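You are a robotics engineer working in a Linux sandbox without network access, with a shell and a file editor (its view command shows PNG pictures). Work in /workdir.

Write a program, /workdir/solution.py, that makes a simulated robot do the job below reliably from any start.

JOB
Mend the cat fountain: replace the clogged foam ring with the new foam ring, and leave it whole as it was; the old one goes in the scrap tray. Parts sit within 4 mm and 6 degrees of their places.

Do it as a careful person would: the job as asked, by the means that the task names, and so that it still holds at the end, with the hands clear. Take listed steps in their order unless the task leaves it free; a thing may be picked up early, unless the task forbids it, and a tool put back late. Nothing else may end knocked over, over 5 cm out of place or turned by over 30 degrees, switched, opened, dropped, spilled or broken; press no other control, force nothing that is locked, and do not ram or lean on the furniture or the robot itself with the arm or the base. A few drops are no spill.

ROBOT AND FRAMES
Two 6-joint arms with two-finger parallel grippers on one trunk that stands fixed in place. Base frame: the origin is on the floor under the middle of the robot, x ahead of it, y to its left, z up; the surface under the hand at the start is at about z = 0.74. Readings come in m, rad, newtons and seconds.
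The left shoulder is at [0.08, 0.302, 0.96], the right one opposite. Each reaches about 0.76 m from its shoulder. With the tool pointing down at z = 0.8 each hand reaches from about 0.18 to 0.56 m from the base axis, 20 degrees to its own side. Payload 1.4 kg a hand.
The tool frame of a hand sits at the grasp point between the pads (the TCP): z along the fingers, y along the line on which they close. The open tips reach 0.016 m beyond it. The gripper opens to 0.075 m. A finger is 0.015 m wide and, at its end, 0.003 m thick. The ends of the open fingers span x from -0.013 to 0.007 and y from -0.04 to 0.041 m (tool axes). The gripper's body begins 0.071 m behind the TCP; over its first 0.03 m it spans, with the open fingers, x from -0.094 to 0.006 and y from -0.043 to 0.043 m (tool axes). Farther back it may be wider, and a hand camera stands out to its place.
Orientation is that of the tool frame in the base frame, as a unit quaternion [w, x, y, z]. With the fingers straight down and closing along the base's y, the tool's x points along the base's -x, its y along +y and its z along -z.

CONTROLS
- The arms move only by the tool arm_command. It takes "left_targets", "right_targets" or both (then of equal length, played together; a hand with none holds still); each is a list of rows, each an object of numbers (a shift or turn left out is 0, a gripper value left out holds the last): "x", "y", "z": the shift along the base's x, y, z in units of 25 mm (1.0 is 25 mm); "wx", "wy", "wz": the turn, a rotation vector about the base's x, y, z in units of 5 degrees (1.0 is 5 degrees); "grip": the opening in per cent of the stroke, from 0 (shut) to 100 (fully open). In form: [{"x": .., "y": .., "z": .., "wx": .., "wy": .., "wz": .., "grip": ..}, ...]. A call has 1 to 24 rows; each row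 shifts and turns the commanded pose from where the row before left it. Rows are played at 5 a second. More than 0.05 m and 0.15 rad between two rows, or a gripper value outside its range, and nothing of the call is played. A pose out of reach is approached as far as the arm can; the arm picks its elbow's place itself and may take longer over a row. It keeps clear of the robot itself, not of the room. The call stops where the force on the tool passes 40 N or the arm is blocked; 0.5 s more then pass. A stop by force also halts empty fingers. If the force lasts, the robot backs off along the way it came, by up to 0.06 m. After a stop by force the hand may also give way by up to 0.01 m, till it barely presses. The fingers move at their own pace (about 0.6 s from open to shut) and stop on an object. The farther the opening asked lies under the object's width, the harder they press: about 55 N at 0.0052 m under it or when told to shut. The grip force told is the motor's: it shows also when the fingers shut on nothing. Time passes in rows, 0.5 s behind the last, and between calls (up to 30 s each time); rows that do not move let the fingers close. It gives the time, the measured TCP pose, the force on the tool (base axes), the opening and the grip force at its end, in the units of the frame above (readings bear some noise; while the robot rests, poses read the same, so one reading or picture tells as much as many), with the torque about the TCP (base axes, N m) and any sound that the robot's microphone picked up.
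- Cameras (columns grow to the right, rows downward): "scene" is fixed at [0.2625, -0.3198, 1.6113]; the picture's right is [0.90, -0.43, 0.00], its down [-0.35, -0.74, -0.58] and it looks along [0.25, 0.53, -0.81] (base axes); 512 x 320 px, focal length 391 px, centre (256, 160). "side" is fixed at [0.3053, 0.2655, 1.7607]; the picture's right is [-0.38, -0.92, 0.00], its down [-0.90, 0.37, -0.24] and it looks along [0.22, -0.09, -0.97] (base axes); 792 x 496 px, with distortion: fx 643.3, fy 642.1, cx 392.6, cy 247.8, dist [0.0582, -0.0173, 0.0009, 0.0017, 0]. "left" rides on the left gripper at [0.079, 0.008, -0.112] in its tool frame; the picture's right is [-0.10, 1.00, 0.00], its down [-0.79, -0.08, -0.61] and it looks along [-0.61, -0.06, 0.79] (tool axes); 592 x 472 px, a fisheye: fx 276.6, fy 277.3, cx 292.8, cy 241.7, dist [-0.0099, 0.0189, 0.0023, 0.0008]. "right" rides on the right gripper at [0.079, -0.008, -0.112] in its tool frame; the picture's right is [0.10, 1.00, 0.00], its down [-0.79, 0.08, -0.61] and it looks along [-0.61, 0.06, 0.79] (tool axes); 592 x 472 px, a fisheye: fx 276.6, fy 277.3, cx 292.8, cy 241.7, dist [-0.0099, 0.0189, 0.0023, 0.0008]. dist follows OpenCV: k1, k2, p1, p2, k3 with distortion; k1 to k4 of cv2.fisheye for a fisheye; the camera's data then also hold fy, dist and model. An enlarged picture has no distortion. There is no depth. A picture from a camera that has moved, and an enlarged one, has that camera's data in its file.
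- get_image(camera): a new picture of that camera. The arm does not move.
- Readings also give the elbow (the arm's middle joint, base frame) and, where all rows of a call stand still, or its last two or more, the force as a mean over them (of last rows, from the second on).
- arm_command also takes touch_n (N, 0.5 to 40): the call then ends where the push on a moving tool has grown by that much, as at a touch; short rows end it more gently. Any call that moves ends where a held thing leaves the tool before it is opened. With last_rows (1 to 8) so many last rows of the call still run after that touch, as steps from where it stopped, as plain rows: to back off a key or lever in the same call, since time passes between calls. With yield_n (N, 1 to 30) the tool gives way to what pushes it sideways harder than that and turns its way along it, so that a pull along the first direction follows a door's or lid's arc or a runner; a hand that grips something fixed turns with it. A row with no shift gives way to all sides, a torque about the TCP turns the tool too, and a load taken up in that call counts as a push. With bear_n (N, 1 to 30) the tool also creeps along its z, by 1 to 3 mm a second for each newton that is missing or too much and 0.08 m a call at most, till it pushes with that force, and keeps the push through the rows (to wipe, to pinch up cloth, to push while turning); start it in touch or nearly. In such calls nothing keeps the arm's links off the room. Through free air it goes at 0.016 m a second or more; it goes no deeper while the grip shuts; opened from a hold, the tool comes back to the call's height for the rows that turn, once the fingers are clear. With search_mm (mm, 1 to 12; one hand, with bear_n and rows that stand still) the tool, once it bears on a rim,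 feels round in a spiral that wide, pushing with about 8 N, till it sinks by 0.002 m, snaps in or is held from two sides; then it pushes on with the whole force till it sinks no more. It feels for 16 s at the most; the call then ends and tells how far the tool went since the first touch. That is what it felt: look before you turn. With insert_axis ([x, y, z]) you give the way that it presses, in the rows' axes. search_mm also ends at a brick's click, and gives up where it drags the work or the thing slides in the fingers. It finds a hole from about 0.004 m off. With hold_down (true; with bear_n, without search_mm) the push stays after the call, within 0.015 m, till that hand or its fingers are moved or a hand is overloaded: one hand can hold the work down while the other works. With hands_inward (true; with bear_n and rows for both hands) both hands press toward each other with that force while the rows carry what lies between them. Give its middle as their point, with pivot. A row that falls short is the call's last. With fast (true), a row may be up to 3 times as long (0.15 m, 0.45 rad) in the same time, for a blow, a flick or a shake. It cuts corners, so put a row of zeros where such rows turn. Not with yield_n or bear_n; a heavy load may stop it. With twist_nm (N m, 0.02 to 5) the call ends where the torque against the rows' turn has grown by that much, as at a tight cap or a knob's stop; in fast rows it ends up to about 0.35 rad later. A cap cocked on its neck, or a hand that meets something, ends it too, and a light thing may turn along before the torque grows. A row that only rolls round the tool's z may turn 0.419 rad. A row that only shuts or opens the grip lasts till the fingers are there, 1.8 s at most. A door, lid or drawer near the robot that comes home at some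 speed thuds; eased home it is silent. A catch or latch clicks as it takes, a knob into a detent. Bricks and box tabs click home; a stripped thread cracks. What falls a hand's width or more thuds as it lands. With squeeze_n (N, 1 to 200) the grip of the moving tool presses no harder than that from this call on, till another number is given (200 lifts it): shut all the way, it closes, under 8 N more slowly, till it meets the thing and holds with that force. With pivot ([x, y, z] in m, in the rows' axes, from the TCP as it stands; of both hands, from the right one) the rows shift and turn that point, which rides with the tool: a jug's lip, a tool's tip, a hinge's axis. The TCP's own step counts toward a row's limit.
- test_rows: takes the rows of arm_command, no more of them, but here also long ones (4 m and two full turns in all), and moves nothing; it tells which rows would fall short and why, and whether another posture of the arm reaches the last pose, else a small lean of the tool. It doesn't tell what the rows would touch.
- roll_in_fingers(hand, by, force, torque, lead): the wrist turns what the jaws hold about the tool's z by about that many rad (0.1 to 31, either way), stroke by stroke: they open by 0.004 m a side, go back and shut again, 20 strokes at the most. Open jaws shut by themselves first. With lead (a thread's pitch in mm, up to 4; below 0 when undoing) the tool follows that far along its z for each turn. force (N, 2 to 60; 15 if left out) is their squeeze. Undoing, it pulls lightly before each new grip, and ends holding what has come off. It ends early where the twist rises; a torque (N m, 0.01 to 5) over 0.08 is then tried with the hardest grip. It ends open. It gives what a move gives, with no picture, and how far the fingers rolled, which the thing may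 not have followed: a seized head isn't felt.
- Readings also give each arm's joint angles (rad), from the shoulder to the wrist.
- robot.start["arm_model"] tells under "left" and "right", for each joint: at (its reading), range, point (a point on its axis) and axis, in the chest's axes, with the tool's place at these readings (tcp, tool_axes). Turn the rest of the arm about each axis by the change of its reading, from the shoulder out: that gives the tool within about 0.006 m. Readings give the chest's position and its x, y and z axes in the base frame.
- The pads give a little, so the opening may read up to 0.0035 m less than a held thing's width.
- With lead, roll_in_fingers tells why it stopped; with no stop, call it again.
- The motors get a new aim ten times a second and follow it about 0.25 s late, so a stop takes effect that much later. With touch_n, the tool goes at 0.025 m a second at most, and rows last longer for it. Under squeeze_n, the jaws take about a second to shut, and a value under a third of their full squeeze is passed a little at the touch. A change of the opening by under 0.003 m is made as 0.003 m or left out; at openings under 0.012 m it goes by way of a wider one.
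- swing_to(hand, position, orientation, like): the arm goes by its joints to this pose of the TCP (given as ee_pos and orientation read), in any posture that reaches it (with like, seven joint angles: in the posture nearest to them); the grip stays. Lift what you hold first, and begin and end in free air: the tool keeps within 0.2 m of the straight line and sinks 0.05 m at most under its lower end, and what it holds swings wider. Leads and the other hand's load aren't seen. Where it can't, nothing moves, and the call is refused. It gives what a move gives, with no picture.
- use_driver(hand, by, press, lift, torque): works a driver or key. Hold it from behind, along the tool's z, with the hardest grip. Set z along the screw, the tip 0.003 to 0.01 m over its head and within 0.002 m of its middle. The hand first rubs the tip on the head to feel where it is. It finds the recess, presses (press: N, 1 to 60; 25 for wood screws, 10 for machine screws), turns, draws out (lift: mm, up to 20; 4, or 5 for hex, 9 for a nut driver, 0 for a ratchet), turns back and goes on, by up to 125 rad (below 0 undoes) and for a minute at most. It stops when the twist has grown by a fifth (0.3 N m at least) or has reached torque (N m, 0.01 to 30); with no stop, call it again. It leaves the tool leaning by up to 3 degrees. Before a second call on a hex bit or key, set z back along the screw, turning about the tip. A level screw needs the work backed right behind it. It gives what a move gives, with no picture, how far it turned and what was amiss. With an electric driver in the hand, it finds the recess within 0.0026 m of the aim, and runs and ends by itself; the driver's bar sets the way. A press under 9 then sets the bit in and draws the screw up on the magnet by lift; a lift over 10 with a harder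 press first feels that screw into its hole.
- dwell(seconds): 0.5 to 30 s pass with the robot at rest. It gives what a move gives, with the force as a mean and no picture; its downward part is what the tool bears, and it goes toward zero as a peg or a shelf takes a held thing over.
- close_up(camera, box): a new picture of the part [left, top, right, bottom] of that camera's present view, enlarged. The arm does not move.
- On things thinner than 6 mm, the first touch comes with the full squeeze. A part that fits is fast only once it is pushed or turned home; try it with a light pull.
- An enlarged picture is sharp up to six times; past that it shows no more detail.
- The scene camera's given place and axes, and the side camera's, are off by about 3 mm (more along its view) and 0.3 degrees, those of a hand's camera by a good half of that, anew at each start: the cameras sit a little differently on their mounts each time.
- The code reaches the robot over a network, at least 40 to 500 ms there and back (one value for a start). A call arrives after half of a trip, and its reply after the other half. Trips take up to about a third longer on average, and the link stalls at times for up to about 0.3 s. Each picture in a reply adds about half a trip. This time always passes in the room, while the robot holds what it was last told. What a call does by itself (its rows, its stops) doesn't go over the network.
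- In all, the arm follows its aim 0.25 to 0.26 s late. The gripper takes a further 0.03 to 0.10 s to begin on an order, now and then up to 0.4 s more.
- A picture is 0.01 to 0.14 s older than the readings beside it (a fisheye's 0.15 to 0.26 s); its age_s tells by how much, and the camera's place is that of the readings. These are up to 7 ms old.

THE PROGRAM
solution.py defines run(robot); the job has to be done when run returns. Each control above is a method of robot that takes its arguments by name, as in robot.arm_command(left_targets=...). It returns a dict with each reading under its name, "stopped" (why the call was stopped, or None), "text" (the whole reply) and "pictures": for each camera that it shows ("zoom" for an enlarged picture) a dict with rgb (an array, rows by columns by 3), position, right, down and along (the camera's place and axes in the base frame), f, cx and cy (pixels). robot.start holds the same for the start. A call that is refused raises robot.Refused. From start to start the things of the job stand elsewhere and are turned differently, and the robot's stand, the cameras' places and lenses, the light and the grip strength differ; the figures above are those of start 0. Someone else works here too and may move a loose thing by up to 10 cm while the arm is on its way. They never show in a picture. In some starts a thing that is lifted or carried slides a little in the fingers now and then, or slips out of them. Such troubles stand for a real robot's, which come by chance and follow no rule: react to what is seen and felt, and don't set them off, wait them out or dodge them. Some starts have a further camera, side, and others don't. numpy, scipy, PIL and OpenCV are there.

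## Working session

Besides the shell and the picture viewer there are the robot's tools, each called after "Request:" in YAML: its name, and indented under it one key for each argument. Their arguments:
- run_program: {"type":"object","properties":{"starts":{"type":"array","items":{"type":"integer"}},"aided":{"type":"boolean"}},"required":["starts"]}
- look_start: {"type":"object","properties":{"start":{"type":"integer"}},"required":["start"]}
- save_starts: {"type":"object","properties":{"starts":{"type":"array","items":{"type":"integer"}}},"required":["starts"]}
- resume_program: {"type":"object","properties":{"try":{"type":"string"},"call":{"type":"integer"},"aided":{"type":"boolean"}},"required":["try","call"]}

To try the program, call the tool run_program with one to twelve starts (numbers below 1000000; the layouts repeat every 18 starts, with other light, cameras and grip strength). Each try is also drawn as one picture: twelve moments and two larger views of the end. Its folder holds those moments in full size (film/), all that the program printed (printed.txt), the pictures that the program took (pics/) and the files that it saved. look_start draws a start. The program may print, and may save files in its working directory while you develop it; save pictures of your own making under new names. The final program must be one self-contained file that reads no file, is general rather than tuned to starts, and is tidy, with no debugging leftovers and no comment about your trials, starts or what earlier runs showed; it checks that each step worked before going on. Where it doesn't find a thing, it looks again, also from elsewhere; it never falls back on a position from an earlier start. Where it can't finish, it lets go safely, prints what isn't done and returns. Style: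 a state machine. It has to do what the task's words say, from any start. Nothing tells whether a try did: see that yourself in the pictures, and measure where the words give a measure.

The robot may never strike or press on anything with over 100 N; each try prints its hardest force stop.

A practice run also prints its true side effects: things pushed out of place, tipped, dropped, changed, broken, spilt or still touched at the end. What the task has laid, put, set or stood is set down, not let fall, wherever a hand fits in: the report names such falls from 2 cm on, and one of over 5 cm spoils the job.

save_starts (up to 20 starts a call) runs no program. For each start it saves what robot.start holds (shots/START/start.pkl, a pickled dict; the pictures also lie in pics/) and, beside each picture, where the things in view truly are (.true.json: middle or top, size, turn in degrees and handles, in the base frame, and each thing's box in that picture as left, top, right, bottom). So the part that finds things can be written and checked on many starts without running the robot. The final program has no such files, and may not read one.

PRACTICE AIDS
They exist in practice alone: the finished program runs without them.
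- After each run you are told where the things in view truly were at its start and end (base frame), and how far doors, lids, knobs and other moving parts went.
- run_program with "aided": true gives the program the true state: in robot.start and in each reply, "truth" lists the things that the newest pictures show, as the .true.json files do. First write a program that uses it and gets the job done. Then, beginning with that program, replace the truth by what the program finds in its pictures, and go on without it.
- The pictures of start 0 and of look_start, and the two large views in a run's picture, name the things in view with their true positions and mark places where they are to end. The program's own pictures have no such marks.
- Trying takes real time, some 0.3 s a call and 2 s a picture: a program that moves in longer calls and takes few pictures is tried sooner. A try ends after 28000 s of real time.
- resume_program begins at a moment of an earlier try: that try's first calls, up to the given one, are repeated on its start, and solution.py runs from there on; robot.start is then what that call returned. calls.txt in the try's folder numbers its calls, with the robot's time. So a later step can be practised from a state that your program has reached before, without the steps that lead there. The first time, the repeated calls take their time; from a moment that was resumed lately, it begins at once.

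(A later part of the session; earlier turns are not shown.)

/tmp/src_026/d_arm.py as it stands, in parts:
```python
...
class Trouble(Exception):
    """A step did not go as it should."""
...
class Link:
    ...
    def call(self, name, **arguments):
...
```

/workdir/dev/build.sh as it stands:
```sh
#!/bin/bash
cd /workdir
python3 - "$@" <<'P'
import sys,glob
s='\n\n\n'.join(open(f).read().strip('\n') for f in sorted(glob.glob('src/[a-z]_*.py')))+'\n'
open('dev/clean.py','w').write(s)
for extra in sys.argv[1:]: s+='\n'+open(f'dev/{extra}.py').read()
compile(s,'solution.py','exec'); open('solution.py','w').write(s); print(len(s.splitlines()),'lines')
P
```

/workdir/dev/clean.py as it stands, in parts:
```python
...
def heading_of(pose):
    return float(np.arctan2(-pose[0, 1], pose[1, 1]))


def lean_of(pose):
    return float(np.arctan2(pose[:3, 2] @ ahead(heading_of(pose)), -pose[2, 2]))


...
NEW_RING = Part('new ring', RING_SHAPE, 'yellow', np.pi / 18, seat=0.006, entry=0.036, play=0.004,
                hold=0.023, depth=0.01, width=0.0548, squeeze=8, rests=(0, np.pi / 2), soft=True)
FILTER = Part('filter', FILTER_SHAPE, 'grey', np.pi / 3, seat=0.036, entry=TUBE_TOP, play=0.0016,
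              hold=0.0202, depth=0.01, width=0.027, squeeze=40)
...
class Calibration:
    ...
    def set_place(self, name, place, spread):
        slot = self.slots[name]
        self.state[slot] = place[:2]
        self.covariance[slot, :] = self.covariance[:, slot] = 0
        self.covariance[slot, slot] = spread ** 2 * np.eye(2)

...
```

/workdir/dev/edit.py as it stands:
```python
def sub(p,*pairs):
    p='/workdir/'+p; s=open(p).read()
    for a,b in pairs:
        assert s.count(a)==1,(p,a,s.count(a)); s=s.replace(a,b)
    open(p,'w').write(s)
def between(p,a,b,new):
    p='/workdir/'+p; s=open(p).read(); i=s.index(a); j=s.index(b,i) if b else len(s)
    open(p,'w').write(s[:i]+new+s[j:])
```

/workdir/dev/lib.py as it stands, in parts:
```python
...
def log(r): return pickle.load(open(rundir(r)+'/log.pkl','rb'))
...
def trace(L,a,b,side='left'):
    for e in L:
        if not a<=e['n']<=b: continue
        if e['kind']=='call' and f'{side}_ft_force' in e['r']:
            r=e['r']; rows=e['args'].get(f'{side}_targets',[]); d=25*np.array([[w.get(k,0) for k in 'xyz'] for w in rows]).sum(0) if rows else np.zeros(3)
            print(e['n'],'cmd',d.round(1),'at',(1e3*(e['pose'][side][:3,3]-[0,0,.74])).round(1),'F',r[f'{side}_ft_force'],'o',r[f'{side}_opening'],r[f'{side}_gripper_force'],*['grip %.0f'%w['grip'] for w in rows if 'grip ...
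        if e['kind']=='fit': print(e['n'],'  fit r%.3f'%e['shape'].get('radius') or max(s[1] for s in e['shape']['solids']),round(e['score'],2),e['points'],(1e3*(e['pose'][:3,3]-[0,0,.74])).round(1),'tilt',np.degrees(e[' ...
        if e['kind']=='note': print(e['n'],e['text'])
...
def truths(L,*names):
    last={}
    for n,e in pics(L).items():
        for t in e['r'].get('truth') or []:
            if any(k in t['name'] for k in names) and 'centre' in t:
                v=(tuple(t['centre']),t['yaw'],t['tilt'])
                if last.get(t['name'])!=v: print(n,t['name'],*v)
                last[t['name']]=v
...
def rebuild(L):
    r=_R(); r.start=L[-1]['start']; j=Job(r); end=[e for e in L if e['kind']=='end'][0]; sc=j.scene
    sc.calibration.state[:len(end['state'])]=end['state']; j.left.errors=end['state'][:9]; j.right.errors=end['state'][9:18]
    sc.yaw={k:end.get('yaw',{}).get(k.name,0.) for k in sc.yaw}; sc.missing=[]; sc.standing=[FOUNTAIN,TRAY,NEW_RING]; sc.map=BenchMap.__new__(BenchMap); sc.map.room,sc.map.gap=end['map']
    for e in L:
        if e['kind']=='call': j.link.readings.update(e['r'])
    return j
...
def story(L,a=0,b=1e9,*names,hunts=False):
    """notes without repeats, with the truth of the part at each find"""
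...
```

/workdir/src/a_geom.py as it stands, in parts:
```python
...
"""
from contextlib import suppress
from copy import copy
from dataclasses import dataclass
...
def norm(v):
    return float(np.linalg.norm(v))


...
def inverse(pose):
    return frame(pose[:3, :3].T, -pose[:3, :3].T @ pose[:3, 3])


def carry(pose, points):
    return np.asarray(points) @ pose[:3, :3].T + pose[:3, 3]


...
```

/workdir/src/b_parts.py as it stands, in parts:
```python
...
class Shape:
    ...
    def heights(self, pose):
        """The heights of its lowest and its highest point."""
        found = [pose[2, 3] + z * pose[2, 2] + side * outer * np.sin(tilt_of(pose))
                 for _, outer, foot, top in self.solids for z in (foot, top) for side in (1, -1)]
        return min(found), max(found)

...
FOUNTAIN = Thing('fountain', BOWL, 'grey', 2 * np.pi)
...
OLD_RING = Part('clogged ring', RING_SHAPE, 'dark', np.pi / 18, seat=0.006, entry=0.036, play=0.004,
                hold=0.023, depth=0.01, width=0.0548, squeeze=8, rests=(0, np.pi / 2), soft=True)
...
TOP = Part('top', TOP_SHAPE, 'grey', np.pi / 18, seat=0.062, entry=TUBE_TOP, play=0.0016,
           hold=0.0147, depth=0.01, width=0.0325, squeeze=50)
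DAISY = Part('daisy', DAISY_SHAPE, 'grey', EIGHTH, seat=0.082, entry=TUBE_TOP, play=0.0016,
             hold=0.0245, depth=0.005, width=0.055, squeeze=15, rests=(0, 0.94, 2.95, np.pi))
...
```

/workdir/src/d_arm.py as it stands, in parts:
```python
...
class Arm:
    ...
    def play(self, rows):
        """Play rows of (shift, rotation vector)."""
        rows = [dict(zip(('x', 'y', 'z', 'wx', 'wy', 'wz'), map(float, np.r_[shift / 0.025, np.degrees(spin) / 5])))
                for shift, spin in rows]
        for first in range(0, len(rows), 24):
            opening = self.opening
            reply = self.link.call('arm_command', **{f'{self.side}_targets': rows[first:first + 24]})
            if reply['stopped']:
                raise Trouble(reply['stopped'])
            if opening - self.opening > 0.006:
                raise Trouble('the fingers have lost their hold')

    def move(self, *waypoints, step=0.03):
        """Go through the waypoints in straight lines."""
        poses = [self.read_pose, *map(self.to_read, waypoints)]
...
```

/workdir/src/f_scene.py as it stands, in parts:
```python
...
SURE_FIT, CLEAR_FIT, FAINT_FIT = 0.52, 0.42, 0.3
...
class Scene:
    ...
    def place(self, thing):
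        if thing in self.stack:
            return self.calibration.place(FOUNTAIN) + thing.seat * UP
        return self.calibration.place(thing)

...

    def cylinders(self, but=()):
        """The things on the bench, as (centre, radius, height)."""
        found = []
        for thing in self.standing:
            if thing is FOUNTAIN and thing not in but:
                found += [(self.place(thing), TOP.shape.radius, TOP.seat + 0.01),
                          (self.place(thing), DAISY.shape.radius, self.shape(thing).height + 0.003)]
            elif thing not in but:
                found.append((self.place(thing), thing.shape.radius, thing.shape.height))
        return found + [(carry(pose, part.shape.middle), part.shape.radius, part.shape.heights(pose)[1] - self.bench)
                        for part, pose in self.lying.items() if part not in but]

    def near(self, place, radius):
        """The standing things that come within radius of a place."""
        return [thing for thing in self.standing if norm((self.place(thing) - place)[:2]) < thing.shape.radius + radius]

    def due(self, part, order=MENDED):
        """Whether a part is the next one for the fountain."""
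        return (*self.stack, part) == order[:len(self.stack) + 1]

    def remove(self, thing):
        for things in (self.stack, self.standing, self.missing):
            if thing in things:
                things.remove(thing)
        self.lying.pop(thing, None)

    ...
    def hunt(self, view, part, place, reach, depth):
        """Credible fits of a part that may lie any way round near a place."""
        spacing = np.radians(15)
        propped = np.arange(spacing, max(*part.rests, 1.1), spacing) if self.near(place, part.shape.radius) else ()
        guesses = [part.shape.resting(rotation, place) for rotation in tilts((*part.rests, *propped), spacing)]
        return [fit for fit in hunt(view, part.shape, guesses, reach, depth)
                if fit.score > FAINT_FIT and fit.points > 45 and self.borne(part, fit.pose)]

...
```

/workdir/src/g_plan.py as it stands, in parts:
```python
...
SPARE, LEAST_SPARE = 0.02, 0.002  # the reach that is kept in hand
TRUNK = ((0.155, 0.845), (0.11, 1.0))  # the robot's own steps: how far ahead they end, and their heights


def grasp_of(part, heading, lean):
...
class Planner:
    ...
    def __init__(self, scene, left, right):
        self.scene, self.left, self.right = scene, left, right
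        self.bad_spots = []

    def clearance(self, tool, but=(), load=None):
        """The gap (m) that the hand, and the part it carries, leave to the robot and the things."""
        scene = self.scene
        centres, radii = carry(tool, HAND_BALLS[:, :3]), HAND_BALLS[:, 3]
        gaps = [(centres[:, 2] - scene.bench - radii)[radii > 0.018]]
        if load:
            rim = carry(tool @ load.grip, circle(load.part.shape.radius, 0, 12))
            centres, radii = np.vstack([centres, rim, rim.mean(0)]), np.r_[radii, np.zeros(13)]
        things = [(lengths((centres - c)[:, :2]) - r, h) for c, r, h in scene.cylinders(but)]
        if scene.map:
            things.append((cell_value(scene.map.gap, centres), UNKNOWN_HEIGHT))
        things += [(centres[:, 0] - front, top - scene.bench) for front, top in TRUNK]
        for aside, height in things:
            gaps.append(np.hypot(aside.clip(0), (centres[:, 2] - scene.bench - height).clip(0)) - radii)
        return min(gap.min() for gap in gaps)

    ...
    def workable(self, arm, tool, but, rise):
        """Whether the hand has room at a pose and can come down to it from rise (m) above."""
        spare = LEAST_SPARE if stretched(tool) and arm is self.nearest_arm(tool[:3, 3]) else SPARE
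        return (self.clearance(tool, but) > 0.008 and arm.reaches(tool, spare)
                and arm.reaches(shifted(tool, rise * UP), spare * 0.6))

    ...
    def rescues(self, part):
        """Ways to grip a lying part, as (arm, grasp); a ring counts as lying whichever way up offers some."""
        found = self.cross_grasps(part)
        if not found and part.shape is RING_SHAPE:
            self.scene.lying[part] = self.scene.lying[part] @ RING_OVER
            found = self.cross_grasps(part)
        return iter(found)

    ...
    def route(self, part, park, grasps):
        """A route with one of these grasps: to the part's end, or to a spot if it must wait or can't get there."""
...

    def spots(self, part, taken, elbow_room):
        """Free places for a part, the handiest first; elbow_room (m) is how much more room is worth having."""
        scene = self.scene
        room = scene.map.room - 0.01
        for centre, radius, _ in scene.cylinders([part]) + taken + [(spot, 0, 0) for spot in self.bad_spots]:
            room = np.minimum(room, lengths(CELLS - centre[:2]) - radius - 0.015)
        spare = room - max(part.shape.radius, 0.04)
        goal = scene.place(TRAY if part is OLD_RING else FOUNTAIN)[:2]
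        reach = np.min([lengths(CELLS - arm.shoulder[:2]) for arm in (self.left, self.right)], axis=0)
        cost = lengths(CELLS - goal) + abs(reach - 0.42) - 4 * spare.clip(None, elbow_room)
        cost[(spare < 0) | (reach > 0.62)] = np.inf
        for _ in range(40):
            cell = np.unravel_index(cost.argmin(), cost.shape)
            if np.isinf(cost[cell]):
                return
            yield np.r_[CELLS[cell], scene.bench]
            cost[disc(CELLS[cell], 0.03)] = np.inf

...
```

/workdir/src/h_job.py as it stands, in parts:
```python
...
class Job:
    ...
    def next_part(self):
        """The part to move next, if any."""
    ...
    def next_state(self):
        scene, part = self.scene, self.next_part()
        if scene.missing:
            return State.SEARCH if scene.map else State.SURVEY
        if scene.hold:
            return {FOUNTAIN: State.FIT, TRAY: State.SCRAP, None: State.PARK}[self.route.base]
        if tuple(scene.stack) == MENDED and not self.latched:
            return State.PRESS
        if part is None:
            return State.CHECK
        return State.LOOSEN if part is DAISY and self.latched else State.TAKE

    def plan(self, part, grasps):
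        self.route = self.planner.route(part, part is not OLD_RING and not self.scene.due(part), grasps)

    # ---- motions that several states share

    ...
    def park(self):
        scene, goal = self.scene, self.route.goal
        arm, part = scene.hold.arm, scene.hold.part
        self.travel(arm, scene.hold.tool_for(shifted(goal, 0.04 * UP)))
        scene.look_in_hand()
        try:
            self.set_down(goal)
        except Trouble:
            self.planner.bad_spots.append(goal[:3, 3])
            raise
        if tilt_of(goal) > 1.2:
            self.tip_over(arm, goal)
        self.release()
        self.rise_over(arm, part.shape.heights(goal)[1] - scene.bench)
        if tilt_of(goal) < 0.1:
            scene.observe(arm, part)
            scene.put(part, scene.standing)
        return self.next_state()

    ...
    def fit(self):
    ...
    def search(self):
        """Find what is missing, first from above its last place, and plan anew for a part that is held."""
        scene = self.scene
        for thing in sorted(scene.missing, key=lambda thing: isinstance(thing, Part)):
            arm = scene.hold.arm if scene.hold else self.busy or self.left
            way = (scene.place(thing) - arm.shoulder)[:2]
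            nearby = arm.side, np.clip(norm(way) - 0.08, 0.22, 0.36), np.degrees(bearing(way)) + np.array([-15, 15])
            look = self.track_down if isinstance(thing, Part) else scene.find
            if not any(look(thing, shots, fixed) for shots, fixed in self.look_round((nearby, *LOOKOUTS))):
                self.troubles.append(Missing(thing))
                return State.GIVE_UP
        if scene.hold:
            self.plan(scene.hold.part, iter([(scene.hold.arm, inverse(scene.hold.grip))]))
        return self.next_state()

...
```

```bash
cd /workdir && cat > /tmp/e.py <<'E'
exec(open('/workdir/dev/edit.py').read())
sub('src/a_geom.py',("from contextlib import suppress\n","import re\nfrom contextlib import suppress\n"))
sub('src/b_parts.py',("DAISY_SHAPE, 'grey'","DAISY_SHAPE, 'pale'"))
sub('src/e_bench.py',("            'dark':","            'pale': ~is_wood & (red < 0) & (light > -0.7),\n            'dark':"))
sub('src/d_arm.py',
('''        """Play rows of (shift, rotation vector)."""''','''        """Play rows of (shift, rotation vector). A row that falls short ends a call, so the rest follows in the next."""'''),
('''        for first in range(0, len(rows), 24):
            opening = self.opening
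            reply = self.link.call('arm_command', **{f'{self.side}_targets': rows[first:first + 24]})
''','''        while rows:
            opening = self.opening
            reply = self.link.call('arm_command', **{f'{self.side}_targets': rows[:24]})
'''),
('''                raise Trouble('the fingers have lost their hold')
''','''                raise Trouble('the fingers have lost their hold')
            short = re.search(r'as far as the arm can: row (\\d+)', reply['text'])
            rows = rows[int(short[1]) if short else 24:]
'''))
between('src/f_scene.py','    def cylinders(','    def near(','''    def cylinders(self, but=()):
        """The things on the bench, as (centre, radius, height)."""
        found = []
        for thing in self.standing:
            shape = self.shape(thing)
            steps = ([(TOP.shape.radius, TOP.seat + 0.01), (DAISY.shape.radius, shape.height + 0.003)] if thing is FOUNTAIN
                     else [(outer, top) for _, outer, _, top in shape.solids] or [(shape.radius, shape.height)])
            found += [(self.place(thing), radius, height) for radius, height in steps if thing not in but]
        return found + [(carry(pose, part.shape.middle), part.shape.radius, part.shape.heights(pose)[1] - self.bench)
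                        for part, pose in self.lying.items() if part not in but]

''')
sub('src/f_scene.py',("if fit.score > FAINT_FIT and fit.points > 45","if fit.score > 0.22 and fit.points > 45"))
sub('src/g_plan.py',
("TRUNK = ((0.155, 0.845), (0.11, 1.0))  # the robot's own steps: how far ahead they end, and their heights",
 "TRUNK = ((0.155, 0.845), (0.11, 1.0))  # the robot's own steps: how far ahead they end, and their heights\nTRUNK_SIDE = 0.45\nMARGINS = (0.008, 0.002)  # the gap that the hand keeps to other things, and the least that will do"),
("        self.bad_spots = []\n","        self.margin = MARGINS[0]\n        self.bad_spots = []  # no part is parked on these: (centre, radius, height)\n"),
("        things += [(centres[:, 0] - front, top - scene.bench) for front, top in TRUNK]\n",
 "        things += [(np.maximum(centres[:, 0] - front, abs(centres[:, 1]) - TRUNK_SIDE), top - scene.bench)\n                   for front, top in TRUNK]\n"),
("self.clearance(tool, but) > 0.008","self.clearance(tool, but) > self.margin"),
("+ taken + [(spot, 0, 0) for spot in self.bad_spots]:","+ taken + self.bad_spots:"),
('''    def spots(self''','''    def next_move(self, part):
        """The part to take, and its route: this part if the hand has room there, or else one that is in the way."""
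        scene, middle = self.scene, carry(self.scene.pose(part), part.shape.middle)
        beds = scene.near(middle, part.shape.radius) if part in scene.lying else ()
        others = [other for other in scene.near(middle, 0.12) if isinstance(other, Part) and other not in (part, *beds)]
        others.sort(key=lambda other: norm(scene.place(other) - middle) - other.shape.radius)
        for self.margin in MARGINS:
            with suppress(Trouble):
                grasps = self.rescues(part) if part in scene.lying else self.grasps(part)
                return part, self.route(part, not scene.wanted(part), grasps)
            self.bad_spots.append((middle, 0.08, 0))
            for other in others:
                with suppress(Trouble):
                    return other, self.route(other, other is not OLD_RING, self.grasps(other))
        raise Trouble(f'no way was found to move the {part.name}')

    def spots(self'''))
sub('src/f_scene.py',('''    def remove(self''','''    def wanted(self, part):
        """Whether a part may go to its end now."""
        return part is OLD_RING or self.due(part)

    def remove(self'''))
sub('src/h_job.py',
('''    def plan(self, part, grasps):
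        self.route = self.planner.route(part, part is not OLD_RING and not self.scene.due(part), grasps)

''',''),
('''        scene, part = self.scene, self.next_part()
        seated, lying = part in scene.stack, part in scene.lying
        self.plan(part, self.planner.rescues(part) if lying else self.planner.grasps(part))
''','''        scene = self.scene
        part, self.route = self.planner.next_move(self.next_part())
        seated, lying = part in scene.stack, part in scene.lying
'''),
("self.planner.bad_spots.append(goal[:3, 3])","self.planner.bad_spots.append((goal[:3, 3], 0, 0))"),
('''            self.plan(scene.hold.part, iter([(scene.hold.arm, inverse(scene.hold.grip))]))
''','''            arm, part = scene.hold.arm, scene.hold.part
            self.route = self.planner.route(part, not scene.wanted(part), iter([(arm, inverse(scene.hold.grip))]))
'''))
E
python3 /tmp/e.py; dev/build.sh probe drop; cat dev/plan_all.py
```

```text
2061 lines
exec(open('/workdir/dev/lib.py').read())
import time
from geo import truth
from multiprocessing import Pool
def one(r):
    L=log(r); j=rebuild(L); sc=j.scene; T=truth(int(r.split(':')[1])); P=j.planner; t=time.time()
    sc.calibration.set_place(NEW_RING,np.array(T['new foam ring']['centre']),.01)
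    lf=T.get('leaflet'); rs=[]
    def tell(rt,part):
        tool=rt.goal@rt.grasp; arm=rt.arm; q=arm.solve(inverse(arm.correction(arm.joints))@tool,np.array([-arm.heading_to(tool[:3,3]),.5,1.5,.7,1.57,0]))[0]
        s='%s%.0f'%(arm.side[0],np.degrees(lean_of(rt.grasp)))
        if rt.base is TRAY: s+='T(e%.2f)'%q[2]
        if rt.base is None:
            s+='(%.2f,%.2f)'%tuple(rt.goal[:2,3])
            if lf:
                b=carry(inverse(upright(lf['centre'],np.radians(lf['yaw']))),carry(tool,HAND_BALLS[:,:3])); g=(lengths((abs(b)-np.array(lf['size'])/2).clip(0))-HAND_BALLS[:,3]).min()
                if g<.05: s+='L%.0f'%(1e3*g)
        rs.append(s)
    try:
        for part in (DAISY,TOP,FILTER,OLD_RING):
            rt=P.route(part,part is not OLD_RING,P.grasps(part)); sc.remove(part); tell(rt,part)
            if rt.base is None: sc.calibration.set_place(part,rt.goal[:3,3],.01); sc.yaw[part]=yaw_of(rt.goal); sc.standing.append(part)
        for part in (*MENDED,*[OLD_RING]*(OLD_RING in sc.standing)):
          while True:
            rt=P.route(part,False,P.grasps(part)); sc.remove(part); tell(rt,part)
            if rt.base: break
            sc.calibration.set_place(part,rt.goal[:3,3],.01); sc.standing.append(part)
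          if part in MENDED: sc.stack.append(part)
    except Trouble as e: rs.append(str(e))
    return r,*rs,'%.0fs'%(time.time()-t)
R=sys.argv[1:] or ['18:0','18:1','19:2','22:3','19:4','19:5','19:6','19:7','22:8','22:9','20:10','22:11','22:12','22:13','22:14','22:15']
with Pool(2) as p:
    for o in p.map(one,R): print(*o)
```

```bash
cd /workdir && sed -i 's/scene.near(middle, 0.12) if isinstance/scene.near(middle, 0.085) if isinstance/' src/g_plan.py && dev/build.sh probe drop && cat > /tmp/s.py <<'E'
exec(open('/workdir/dev/lib.py').read())
import time
L=log('27:30'); j=rebuild(L); sc=j.scene; pl=j.planner
sc.stack=[]; sc.standing+=[DAISY,TOP,FILTER,OLD_RING]
for i in range(5):
    t=time.time(); part,r=pl.next_move(NEW_RING); print(part.name,r.arm.side,r.base and r.base.name,r.goal[:3,3],np.degrees([lean_of(r.grasp),heading_of(sc.pose(part)@r.grasp)]),pl.margin,time.time()-t)
    if r.base is FOUNTAIN: break
    sc.calibration.set_place(part,r.goal[:3,3],.01)
E
python3 /tmp/s.py; python3 dev/plan_all.py
```

```text
2061 lines
new ring right None [ 0.395  -0.015   0.7423] [20.     77.7616] 0.008 0.13671231269836426
new ring left fountain [0.4548 0.206  0.7483] [ 20.    -43.224] 0.008 0.012146234512329102
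18:0 l20(0.54,0.13) l20(0.37,0.20) l20(0.45,0.45) l28T(e0.82) l20 l20 l20 l20 0s
18:1 l20(0.39,0.15) l20(0.37,0.59) l20(0.46,0.42) l20T(e1.74) l20 l20 l20 l20 0s
19:2 l20(0.54,0.36) l20(0.36,0.09) l20(0.45,0.46) l28T(e1.22) l20 l20 l20 l20 1s
22:3 l20(0.53,0.28) l20(0.42,0.51) l20(0.41,0.33) l20(0.45,-0.05) l42 l20 l20 l20 r49T(e0.86) 2s
19:4 l20(0.42,0.60) l28(0.59,0.54) l20(0.46,0.41) l42T(e1.10) l20 l20 l28 l20 7s
19:5 l20(0.57,0.40) l20(0.35,0.12) l20(0.44,0.47) l20T(e0.93) l20 l20 l20 l20 0s
19:6 l20(0.36,0.26) l20(0.52,0.20) l20(0.39,0.56) l20T(e1.32) l20 l20 l20 l20 0s
19:7 l20(0.39,0.27) l20(0.44,0.47) l20(0.45,0.14) l35T(e0.72) l20 l20 l20 l20 1s
22:8 l20(0.32,0.15) l20(0.40,0.36) l20(0.38,0.02) l20(0.52,0.02) l28 l20 l20 l20 r49T(e0.93) 2s
22:9 l20(0.40,0.26) l20(0.40,0.12) l20(0.47,0.39) l28T(e1.15) l20 l20 l20 l20 1s
20:10 l20(0.39,0.22) l20(0.36,0.09) l20(0.48,0.33) l49T(e1.15) l20 l20 l20 l20 1s
22:11 l20(0.43,-0.09) l20(0.45,0.45) l20(0.48,0.27) l49T(e1.26) l20 l20 l20 l20 1s
22:12 l20(0.49,0.05) l20(0.39,0.56) l20(0.47,0.39) l20(0.47,-0.05) l20 l20 l20 l20 r49T(e0.96) 3s
22:13 l20(0.41,-0.06) l20(0.27,0.24) l20(0.45,0.28)L30 l20(0.50,-0.03) r20(0.28,0.09) l20 l20 l20 l20 r49T(e0.93) 3s
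22:14 l20(0.39,0.23) l20(0.42,0.52) l20(0.48,0.34) l20(0.43,-0.11) l20 l20 l20 l20 r20T(e0.98) 1s
22:15 l20(0.56,0.21) l20(0.45,0.68) l20(0.42,0.51) l42T(e0.82) l20 l20 l20 l20 1s
```

Request:
run_program:
  starts: [40,31,35,21]
  aided: true

```text
start 40: the program ran to its end; ended at 1805 s after 1206 calls; force stops 1, the hardest at 40 N; side effects: cf foam old was dropped, not set down; picture: runs/028_start40/film.png
truly, at the start (base frame, m): cat fountain bowl middle [0.544, 0.243, 0.789], turned -103.0 degrees; new foam ring middle [0.44, -0.009, 0.754], turned 20.0 degrees; fountain top middle [0.544, 0.243, 0.812], turned -103.0 degrees; daisy spout middle [0.544, 0.243, 0.839], turned -103.0 degrees; scrap top [0.625, 0.033, 0.744], turned 92.0 degrees; scrap tray middle [0.625, 0.033, 0.752], turned 92.0 degrees; label middle [0.579, -0.3, 0.815], turned -90.0 degrees
truly, at the end (base frame, m): cat fountain bowl middle [0.543, 0.243, 0.789], turned -103.0 degrees; new foam ring middle [0.44, -0.009, 0.754], turned 20.0 degrees; carbon filter middle [0.494, 0.398, 0.751], turned -153.0 degrees; fountain top middle [0.459, 0.582, 0.75], turned -78.0 degrees; daisy spout middle [0.406, 0.302, 0.756], turned -113.0 degrees; clogged foam ring middle [0.56, 0.206, 0.775], turned -156.0 degrees; scrap top [0.625, 0.033, 0.744], turned 92.0 degrees; mailer left front ear middle [0.443, -0.537, 0.741], turned to -0.0 degrees (shut 90.0, open 0.0); label middle [0.579, -0.3, 0.815], turned -90.0 degrees; mailer left inner wall middle [0.54, -0.446, 0.741], turned to 0.0 degrees (shut 90.0, open 0.0); mailer left wall top middle [0.54, -0.485, 0.741], turned to -0.0 degrees (shut 90.0, open 0.0); mailer left outer wall middle [0.54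, -0.525, 0.741], turned to 0.0 degrees (shut 90.0, open 0.0); label feeder middle [0.616, -0.3, 0.777], turned -90.0 degrees; mailer front wall middle [0.442, -0.66, 0.741], turned to 0.0 degrees (shut 90.0, open 0.0)
truly, parts that move: mailer left front ear turns from 90 (shut) to 0 (open) degrees: -0 at the start, -0 to -0 on the way, -0 at the end; mailer left inner wall turns from 90 (shut) to 0 (open) degrees: 0 at the start, 0 to 0 on the way, 0 at the end; mailer left wall top turns from 90 (shut) to 0 (open) degrees: -0 at the start, -0 to -0 on the way, -0 at the end; mailer left outer wall turns from 90 (shut) to 0 (open) degrees: 0 at the start, 0 to 0 on the way, 0 at the end; mailer left back ear turns from 90 (shut) to 0 (open) degrees: 0 at the start, 0 to 0 on the way, 0 at the end; mailer left lid wing turns from 90 (shut) to 0 (open) degrees: 0 at the start, 0 to 0 on the way, 0 at the end; mailer front wall turns from 90 (shut) to 0 (open) degrees: 0 at the start, 0 to 0 on the way, 0 at the end
#290 take clogged ring TROUBLE the fingers did not get down to the clogged ring
#325 take clogged ring TROUBLE the fingers did not get down to the clogged ring
Given up, because the fingers did not get down to the clogged ring. Not done: fit the new ring, fit the filter, fit the top, fit the daisy, press the daisy home, scrap the clogged ring.

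start 31: the program ran to its end; ended at 856 s after 817 calls; force stops 0; side effects: none; picture: runs/028_start31/film.png
truly, at the start (base frame, m): cat fountain bowl middle [0.432, 0.09, 0.789], turned -92.0 degrees; new foam ring middle [0.543, -0.111, 0.754], turned -109.0 degrees; fountain top middle [0.432, 0.09, 0.812], turned -92.0 degrees; daisy spout middle [0.432, 0.09, 0.839], turned -92.0 degrees; scrap top [0.696, -0.025, 0.744], turned -45.0 degrees; leaflet middle [0.621, 0.356, 0.873], turned -59.0 degrees
truly, at the end (base frame, m): 
truly, parts that move: mailer left inner wall turns from 90 (shut) to 0 (open) degrees: 0 at the start, 0 to 0 on the way, 0 at the end; mailer left wall top turns from 90 (shut) to 0 (open) degrees: -0 at the start, -0 to -0 on the way, -0 at the end; mailer left outer wall turns from 90 (shut) to 0 (open) degrees: 0 at the start, 0 to 0 on the way, 0 at the end; mailer left front ear turns from 90 (shut) to 0 (open) degrees: -0 at the start, -0 to -0 on the way, -0 at the end; mailer left back ear turns from 90 (shut) to 0 (open) degrees: 0 at the start, 0 to 0 on the way, 0 at the end
#222 take new ring TROUBLE the new ring is not found
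The fountain is mended and the clogged ring is in the scrap tray.

start 35: the program ran to its end; ended at 1779 s after 1164 calls; force stops 0; side effects: none; picture: runs/028_start35/film.png
truly, at the start (base frame, m): cat fountain bowl middle [0.551, 0.154, 0.789], turned -42.0 degrees; new foam ring middle [0.337, -0.013, 0.754], turned -10.0 degrees; fountain top middle [0.551, 0.154, 0.812], turned -42.0 degrees; daisy spout middle [0.551, 0.154, 0.839], turned -42.0 degrees; scrap top [0.497, -0.097, 0.744], turned -109.0 degrees; scrap tray middle [0.497, -0.097, 0.752], turned -109.0 degrees; label middle [0.479, -0.4, 0.815], turned -90.0 degrees
truly, at the end (base frame, m): cat fountain bowl middle [0.552, 0.153, 0.789], turned -42.0 degrees; carbon filter middle [0.552, 0.152, 0.787], turned -58.0 degrees; fountain top middle [0.346, 0.139, 0.75], turned -66.0 degrees; daisy spout middle [0.445, 0.408, 0.756], turned -6.0 degrees; clogged foam ring middle [0.4, -0.267, 0.754], turned -102.0 degrees; scrap top [0.497, -0.097, 0.744], turned -109.0 degrees; label middle [0.479, -0.4, 0.815], turned -90.0 degrees; label feeder middle [0.516, -0.4, 0.777], turned -90.0 degrees; mailer left inner wall middle [0.44, -0.546, 0.741], turned to 0.0 degrees (shut 90.0, open 0.0); mailer left front ear middle [0.343, -0.637, 0.741], turned to -0.0 degrees (shut 90.0, open 0.0); mailer left wall top middle [0.44, -0.585, 0.741], turned to -0.0 degrees (shut 90.0, open 0.0); mailer left outer wall middle [0.44, -0.625, 0.741], turned to 0.0 degrees (shut 90.0, open 0.0); rain roof middle [0.465, 0.61, 0.758], turned 0.0 degrees; eye nut middle [0.356, 0.69, 0.761], turned 0.0 degrees
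truly, parts that move: mailer left inner wall turns from 90 (shut) to 0 (open) degrees: 0 at the start, 0 to 0 on the way, 0 at the end; mailer left front ear turns from 90 (shut) to 0 (open) degrees: -0 at the start, -0 to -0 on the way, -0 at the end; mailer left wall top turns from 90 (shut) to 0 (open) degrees: -0 at the start, -0 to -0 on the way, -0 at the end; mailer left outer wall turns from 90 (shut) to 0 (open) degrees: 0 at the start, 0 to 0 on the way, 0 at the end; mailer left back ear turns from 90 (shut) to 0 (open) degrees: 0 at the start, 0 to 0 on the way, 0 at the end; mailer left lid wing turns from 90 (shut) to 0 (open) degrees: 0 at the start, 0 to 0 on the way, 0 at the end
#285 take clogged ring TROUBLE no way was found to move the clogged ring
#306 take clogged ring TROUBLE no way was found to move the clogged ring
#323 take clogged ring TROUBLE no way was found to move the clogged ring
#346 take clogged ring TROUBLE the clogged ring is not found
Given up, because no way was found to move the top. Not done: fit the top, fit the daisy, press the daisy home, scrap the clogged ring.

start 21: the program ran to its end; ended at 2102 s after 1145 calls; force stops 0; side effects: none; picture: runs/028_start21/film.png
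truly, at the start (base frame, m): cat fountain bowl middle [0.432, 0.141, 0.789], turned -41.0 degrees; new foam ring middle [0.553, -0.089, 0.754], turned -134.0 degrees; fountain top middle [0.432, 0.141, 0.812], turned -41.0 degrees; daisy spout middle [0.432, 0.141, 0.839], turned -41.0 degrees; scrap top [0.696, -0.025, 0.744], turned -45.0 degrees
truly, at the end (base frame, m): cat fountain bowl middle [0.424, 0.14, 0.789], turned -42.0 degrees; fountain top middle [0.425, 0.141, 0.812], turned -8.0 degrees; daisy spout middle [0.618, 0.187, 0.758], turned 51.0 degrees; clogged foam ring middle [0.626, -0.175, 0.754], turned -170.0 degrees; scrap top [0.696, -0.025, 0.744], turned -45.0 degrees; rain roof middle [0.074, 0.513, 0.758], turned 45.0 degrees; seed tube middle [0.127, 0.643, 0.79], turned 45.0 degrees; eye nut middle [-0.06, 0.492, 0.761], turned 45.0 degrees
truly, parts that move: mailer left inner wall turns from 90 (shut) to 0 (open) degrees: 0 at the start, 0 to 0 on the way, 0 at the end; mailer left wall top turns from 90 (shut) to 0 (open) degrees: -0 at the start, -0 to -0 on the way, -0 at the end; mailer left outer wall turns from 90 (shut) to 0 (open) degrees: 0 at the start, 0 to 0 on the way, 0 at the end; mailer left front ear turns from 90 (shut) to 0 (open) degrees: -0 at the start, -0 to -0 on the way, -0 at the end; mailer left back ear turns from 90 (shut) to 0 (open) degrees: 0 at the start, 0 to 0 on the way, 0 at the end
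Given up, because no way was found to move the daisy. Not done: fit the daisy, press the daisy home, scrap the clogged ring.
```

```bash
cd /workdir && cat >> dev/lib.py <<'E'
def brief(L,a=0,b=1e9,cap=2):
    """story with each kind of line at most cap times in a row of the same part"""
    import io,contextlib,re,collections
    f=io.StringIO()
    with contextlib.redirect_stdout(f): story(L,a,b)
    C=collections.Counter()
    for l in f.getvalue().splitlines():
        if 'heard: thud' in l: continue
        k=re.sub(r'[-\d.\[\], ()]+','',l)[:50]; C[k]+=1
        if C[k]<=cap: print(re.sub(r' t\d+ cpu[\d.]+|conf \[([\d.]+)[^\]]*\]',lambda m:m[1] or '',l)[:140])
    print({k:v for k,v in C.items() if v>cap})
E
cat > /tmp/s.py <<'E'
exec(open('/workdir/dev/lib.py').read())
for r in ('28:40','28:35','28:21'):
    L=log(r); brief(L,cap=4); print()
E
python3 /tmp/s.py
```

```text
survey daisy #0-15  
  #34  heard: pop 
take daisy #36-56 left l20 [0.405 0.3  ] 
take top #74-95 left l20 [0.455 0.58 ] 
DROP #97 top [-0.005 -0.001  0.149] 
  FOUND #114 top [0.542 0.24  0.812] tilt 0 stack 0.68 [([0.544, 0.242, 0.812], 0)]
take top #114-140 left l20 [0.455 0.58 ] 
take filter #160-183 left l20 [0.47  0.405] 
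DROP #185 filter [-0.067  0.137  0.155] 
  FOUND #204 filter [0.493 0.396 0.752] tilt 1  0.79 [([0.494, 0.398, 0.751], 0)]
take clogged ring #204-230 left l42 [0.6257 0.0313] 
DROP #232 clogged ring [ 0.015 -0.049  0.157] 
  FOUND #280 clogged ring [0.558 0.205 0.775] tilt 90 lying 0.61 [([0.56, 0.205, 0.775], 90)]
#290 take clogged ring TROUBLE the fingers did not get down to the clogged ring 
take clogged ring #280-290 left l60 [ 0.4534 -0.1532] 
  FOUND #313 clogged ring [0.557 0.203 0.774] tilt 90 lying 0.62 [([0.56, 0.205, 0.775], 90)]
#325 take clogged ring TROUBLE the fingers did not get down to the clogged ring 
take clogged ring #313-325 left l60 [ 0.4534 -0.1532] 
  FOUND #348 clogged ring [0.558 0.203 0.775] tilt 90 lying 0.62 [([0.56, 0.205, 0.775], 90)]
#359 take clogged ring TROUBLE the fingers did not get down to the clogged ring 
take clogged ring #348-359 left l60 [ 0.4534 -0.1532] 
  FOUND #383 clogged ring [0.558 0.204 0.774] tilt 90 lying 0.62 [([0.56, 0.205, 0.775], 90)]
#395 take clogged ring TROUBLE the fingers did not get down to the clogged ring 
  #606 stopped in row 1 (left hand): the force on the tool passed its limit at 40 N (the readings are from after the stop); the co 
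#606 take clogged ring TROUBLE  1 (left hand): the force on the tool passed its limit at 40 
give_up clogged ring #1199-1206  
{'takecloggedring#tcpuleftl': 25, 'FOUND#cloggedringtiltlyingconf': 24, '#takecloggedringTROUBLEthefingersdidnotgetdowntoth': 23}

survey daisy #0-15  
  #32  heard: pop 
take daisy #34-64 left l20 [0.48  0.035] 
take top #84-104 left l20 [0.36 0.14] 
take filter #121-144 left l20 [0.48 0.31] 
DROP #146 filter [-0.099  0.132  0.152] 
  FOUND #171 filter [0.484 0.27  0.75 ] tilt 0  0.39 [([0.464, 0.271, 0.751], 0)]
take clogged ring #171-200 left l35 [ 0.5118 -0.1008] 
DROP #202 clogged ring [-0.036 -0.043  0.148] 
  FOUND #244 clogged ring [0.558 0.108 0.774] tilt 90 lying 0.49 [([0.54, 0.111, 0.775], 90)]
take clogged ring #244-265 left l20 [0.465 0.41 ] 
#285 take clogged ring TROUBLE no way was found to move the clogged ring 
take clogged ring #285-285 left l20 [0.465 0.41 ] 
  FOUND #306 clogged ring [0.559 0.108 0.774] tilt 90 lying 0.68 [([0.54, 0.111, 0.775], 90)]
#306 take clogged ring TROUBLE no way was found to move the clogged ring 
take clogged ring #306-306 left l20 [0.465 0.41 ] 
  FOUND #323 clogged ring [0.557 0.107 0.775] tilt 90 lying 0.55 [([0.54, 0.111, 0.775], 90)]
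#323 take clogged ring TROUBLE no way was found to move the clogged ring 
  FOUND #340 clogged ring [0.559 0.109 0.774] tilt 90 lying 0.68 [([0.54, 0.111, 0.775], 90)]
#346 take clogged ring TROUBLE the clogged ring is not found 
#376 take clogged ring TROUBLE the fingers did not get down to the clogged ring 
  #403 stopped in row 13 (left hand): the arm was blocked; the commanded pose is now the measured one 
#403 take clogged ring TROUBLE  13 (left hand): the arm was blocked; the commanded pose is  
  #433 stopped in row 1 (left hand): the held thing left the tool; the commanded pose is now the measured one 
  FOUND #487 clogged ring [ 0.408 -0.275  0.754] tilt 1  0.57 [([0.4, -0.267, 0.754], 180)]
  #501 stopped in row 1 (left hand): the held thing left the tool; the commanded pose is now the measured one 
#501 take new ring TROUBLE  1 (left hand): the held thing left the tool; the commanded  
take new ring #487-501 left l20 [0.57   0.1498] 
DROP #510 new ring [-0.215 -0.126  0.156] 
  FOUND #527 new ring [ 0.355 -0.011  0.754] tilt 0  0.58 [([0.341, -0.012, 0.754], 0)]
  #539 stopped in row 1 (left hand): the held thing left the tool; the commanded pose is now the measured one 
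take new ring #527-543 left l20 [0.5699 0.15  ] 
take filter #570-588 left l20 [0.5706 0.1515] 
take top #627-644 left l20 [0.5705 0.1504] 
DROP #646 top [-0.203  0.002  0.149] 
  FOUND #666 top [0.574 0.152 0.778] tilt 25 lying 0.42 [([0.346, 0.139, 0.75], 0)]
#666 take top TROUBLE no way was found to move the top 
take top #666-666 left l20 [0.5705 0.1504] 
  FOUND #692 top [0.57  0.151 0.791] tilt 9 lying 0.36 [([0.346, 0.139, 0.75], 0)]
#699 take top TROUBLE the top is not found 
take top #692-699 left l30 [0.5706 0.1507] 
  FOUND #728 top [0.571 0.152 0.788] tilt 12 lying 0.44 [([0.346, 0.139, 0.75], 0)]
#737 take top TROUBLE the top is not found 
  FOUND #793 top [0.571 0.151 0.788] tilt 14 lying 0.36 [([0.346, 0.139, 0.75], 0)]
#796 take top TROUBLE the top is not found 
#824 take top TROUBLE no way was found to move the top 
#856 take top TROUBLE the top is not found 
#929 take top TROUBLE the fingers did not get down to the top 
#959 take top TROUBLE no way was found to move the top 
#1038 take top TROUBLE the fingers did not close on the top 
#1101 take top TROUBLE no way was found to move the top 
give_up top #1159-1164  
{'taketop#tcpuleftl': 17, 'takecloggedring#tcpuleftl': 9, 'FOUND#cloggedringtiltlyingconf': 7, 'FOUND#toptiltlyingconf': 15, '#taketopTROUBLEnowaywasfoundtomovethetop': 5, '#taketopTROUBLEthetopisnotfound': 8}

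survey daisy #0-15  
  #34  heard: pop 
take daisy #36-55 left l20 [0.53 0.27] 
DROP #57 daisy [-0.007  0.005  0.153] 
  FOUND #74 daisy [0.435 0.137 0.837] tilt 0 stack 0.66 [([0.432, 0.141, 0.84], 0)]
take daisy #74-95 left l20 [0.53 0.27] 
take top #114-136 left l20 [0.42 0.51] 
take filter #154-176 left l20 [0.42 0.32] 
take clogged ring #194-219 left l20 [ 0.45  -0.045] 
DROP #221 clogged ring [ 0.007 -0.121  0.157] 
  FOUND #238 clogged ring [0.446 0.017 0.755] tilt 1  0.66 [([0.443, 0.023, 0.754], 0)]
  #254 stopped in row 1 (left hand): the held thing left the tool; the commanded pose is now the measured one 
take new ring #238-259 left l42 [0.4337 0.1359] 
DROP #261 new ring [-0.01   0.008  0.142] 
  FOUND #278 new ring [0.432 0.139 0.778] tilt 17 lying 0.73 [([0.429, 0.143, 0.778], 17)]
take new ring #278-306 left l20 [0.4343 0.1362] 
take filter #332-349 left l20 [0.4342 0.136 ] 
DROP #351 filter [-0.009  0.006  0.158] 
  FOUND #368 filter [0.435 0.172 0.835] tilt 26 lying 0.77 [([0.432, 0.177, 0.837], 26)]
take filter #368-390 left l20 [0.4344 0.1362] 
take top #445-463 left l20 [0.4346 0.136 ] 
DROP #465 top [-0.011  0.09   0.152] 
  FOUND #488 top [0.418 0.287 0.783] tilt 24 lying 0.56 [([0.415, 0.289, 0.784], 24)]
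take top #488-515 left l20 [0.4345 0.1358] 
#550 take daisy TROUBLE the daisy is not found 
take daisy #546-550 left l20 [0.4317 0.136 ] 
  FOUND #571 daisy [0.567 0.256 0.756] tilt 180 lying 0.58 [([0.564, 0.259, 0.756], 180)]
take daisy #571-590 left l-140 [ 0.3547 -0.0065] 
  FOUND #630 daisy [0.383 0.032 0.76 ] tilt 179 lying 0.68 [([0.382, 0.038, 0.756], 180)]
take daisy #630-660 right l28 [ 0.63  -0.175] 
  FOUND #760 daisy [0.621 0.185 0.754] tilt 53 lying 0.52 [([0.618, 0.187, 0.758], 54)]
#760 take daisy TROUBLE no way was found to move the daisy 
  FOUND #783 daisy [0.62  0.185 0.754] tilt 53 lying 0.52 [([0.618, 0.187, 0.758], 54)]
#783 take daisy TROUBLE no way was found to move the daisy 
#806 take daisy TROUBLE no way was found to move the daisy 
#829 take daisy TROUBLE no way was found to move the daisy 
give_up daisy #1143-1145  
{'takedaisy#tcpuleftl': 24, 'FOUND#daisytiltlyingconf': 21, '#takedaisyTROUBLEnowaywasfoundtomovethedaisy': 19}
```

```bash
cd /workdir && cat > /tmp/s.py <<'E'
exec(open('/workdir/dev/lib.py').read())
L=log('28:21'); story(L,540,790); truths([e for e in L if 500<=e['n']<=765],'daisy')
trace(L,590,612)
E
python3 /tmp/s.py | cut -c1-150
```

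```text
#550 take daisy TROUBLE the daisy is not found 
take daisy #546-550 t796 cpu1.5 left l20 [0.4317 0.136 ] 
  FOUND #571 daisy [0.567 0.256 0.756] tilt 180 lying conf [0.58, 0.58, 0.58, 0.58, 0.58] [([0.564, 0.259, 0.756], 180)]
take daisy #571-590 t861 cpu2.9 left l-140 [ 0.3547 -0.0065] 
  FOUND #630 daisy [0.383 0.032 0.76 ] tilt 179 lying conf [0.68, 0.68, 0.68, 0.67] [([0.382, 0.038, 0.756], 180)]
take daisy #630-660 t973 cpu3.8 right l28 [ 0.63  -0.175] 
take daisy #681-712 t1045 cpu2.8 left l140 [0.6126 0.1815] 
  FOUND #760 daisy [0.621 0.185 0.754] tilt 53 lying conf [0.52, 0.51, 0.51, 0.5, 0.49] [([0.618, 0.187, 0.758], 54)]
#760 take daisy TROUBLE no way was found to move the daisy 
take daisy #760-760 t1132 cpu0.6 left l140 [0.6126 0.1815] 
  FOUND #783 daisy [0.62  0.185 0.754] tilt 53 lying conf [0.52, 0.52, 0.51, 0.51, 0.51] [([0.618, 0.187, 0.758], 54)]
#783 take daisy TROUBLE no way was found to move the daisy 
take daisy #783-783 t1198 cpu0.3 left l140 [0.6126 0.1815] 
515 daisy spout (0.564, 0.259, 0.756) 93.0 180
590 daisy spout (0.563, 0.259, 0.781) 93.0 180
593 daisy spout (0.364, 0.012, 0.819) -15.0 117
615 daisy spout (0.382, 0.038, 0.756) -18.0 180
712 daisy spout (0.382, 0.038, 0.864) -19.0 180
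716 daisy spout (0.625, 0.174, 0.812) 63.0 89
739 daisy spout (0.618, 0.187, 0.758) 51.0 54
590   fit r0.026 0.55 408.8738095238095 [567.7 253.6  56.7] tilt [-0.1 -0. ] moved [-0.2  0.4 -0.3]
590 take daisy #571-590 t861 cpu2.9 left l-140 [ 0.3547 -0.0065]
590 STATE park daisy
591 cmd [-201.5 -246.5  124.8] at [366.2  10.7 170.4] F [0.1, 0.4, 0.5] o 0.0528 9.2 
592 cmd [  0.2  -0.4 -89.8] at [366.4   8.7  82.7] F [1.5, -1.0, 1.1] o 0.0528 8.8 
593   fit r0.026 0.53 409.8571428571429 [359.7  -4.6  88. ] tilt [20.8 46.3] moved [-0.2  0.9 -0. ]
594 cmd [ -4.7  -1.9 -12. ] at [361.2  10.1  68.8] F [-0.9, 1.9, 1.3] o 0.0528 9.7 
595 cmd [ 0.3 -3.1  1.8] at [361.1   7.6  69.4] F [-1.0, 2.2, 0.2] o 0.0528 9.2 
596 cmd [ 0. -0. -7.] at [362.5   5.7  65.8] F [-1.3, 2.7, 1.2] o 0.0528 9.2 
597 cmd [-0.  0. -7.] at [362.7   4.5  58.7] F [1.5, -1.8, 0.5] o 0.0528 8.9 
598 cmd [ 0. -0. -7.] at [362.8   4.1  51.9] F [0.7, 1.3, 0.6] o 0.0528 9.5 
599 cmd [ 0. -0. -7.] at [362.3   4.6  43.8] F [1.8, -1.7, 0.6] o 0.0528 8.7 
600 cmd [ 0.  -0.  -6.3] at [361.7   5.1  38. ] F [-0.1, 2.5, 0.3] o 0.0528 9.5 
601 cmd [ 0. -0. -3.] at [362.5   4.6  35.1] F [0.2, 0.4, 1.1] o 0.0528 9.2 
602 cmd [-0. -0. -3.] at [362.5   4.1  32.1] F [0.1, 1.1, 1.0] o 0.0528 9.1 
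603 cmd [ 0. -0. -3.] at [363.    4.6  30.6] F [-0.3, 1.3, 1.1] o 0.0525 9.4 
604 cmd [-0.  0. -3.] at [363.2   4.8  30.4] F [-1.7, 3.5, 2.9] o 0.0525 8.7 
605 cmd [-0.  0. -3.] at [363.    4.4  30.1] F [-1.8, 1.6, 3.2] o 0.0525 9.0 
606 cmd [ 0.  0. -3.] at [363.4   4.7  30.1] F [-1.3, 2.4, 4.9] o 0.0525 15.1 
607 cmd [ 0.9  0.6 10. ] at [363.3   5.3  30.8] F [0.2, 0.2, 1.2] o 0.0525 15.4 
608 cmd [0 0 0] at [363.1   4.9  30.6] F [-1.1, 2.0, 2.1] o 0.0528 6.9 grip 0 
609 cmd [ -6.5 -14.6 -11.8] at [361.4   1.1  29.8] F [-1.4, 5.9, 3.8] o 0.0528 6.8 
610 cmd [0 0 0] at [360.7  -9.1  24.3] F [-0.1, 2.6, 1.8] o 0.0746 0.1 grip 100 
611 cmd [-0.1  0.1 20. ] at [357.   -4.1  26.8] F [-0.3, 3.1, -0.6] o 0.0746 0.1 
612 cmd [ 3.6 -4.9 20. ] at [360.4  -9.2  47.1] F [-0.1, -1.8, -2.1] o 0.0746 0.0 
```

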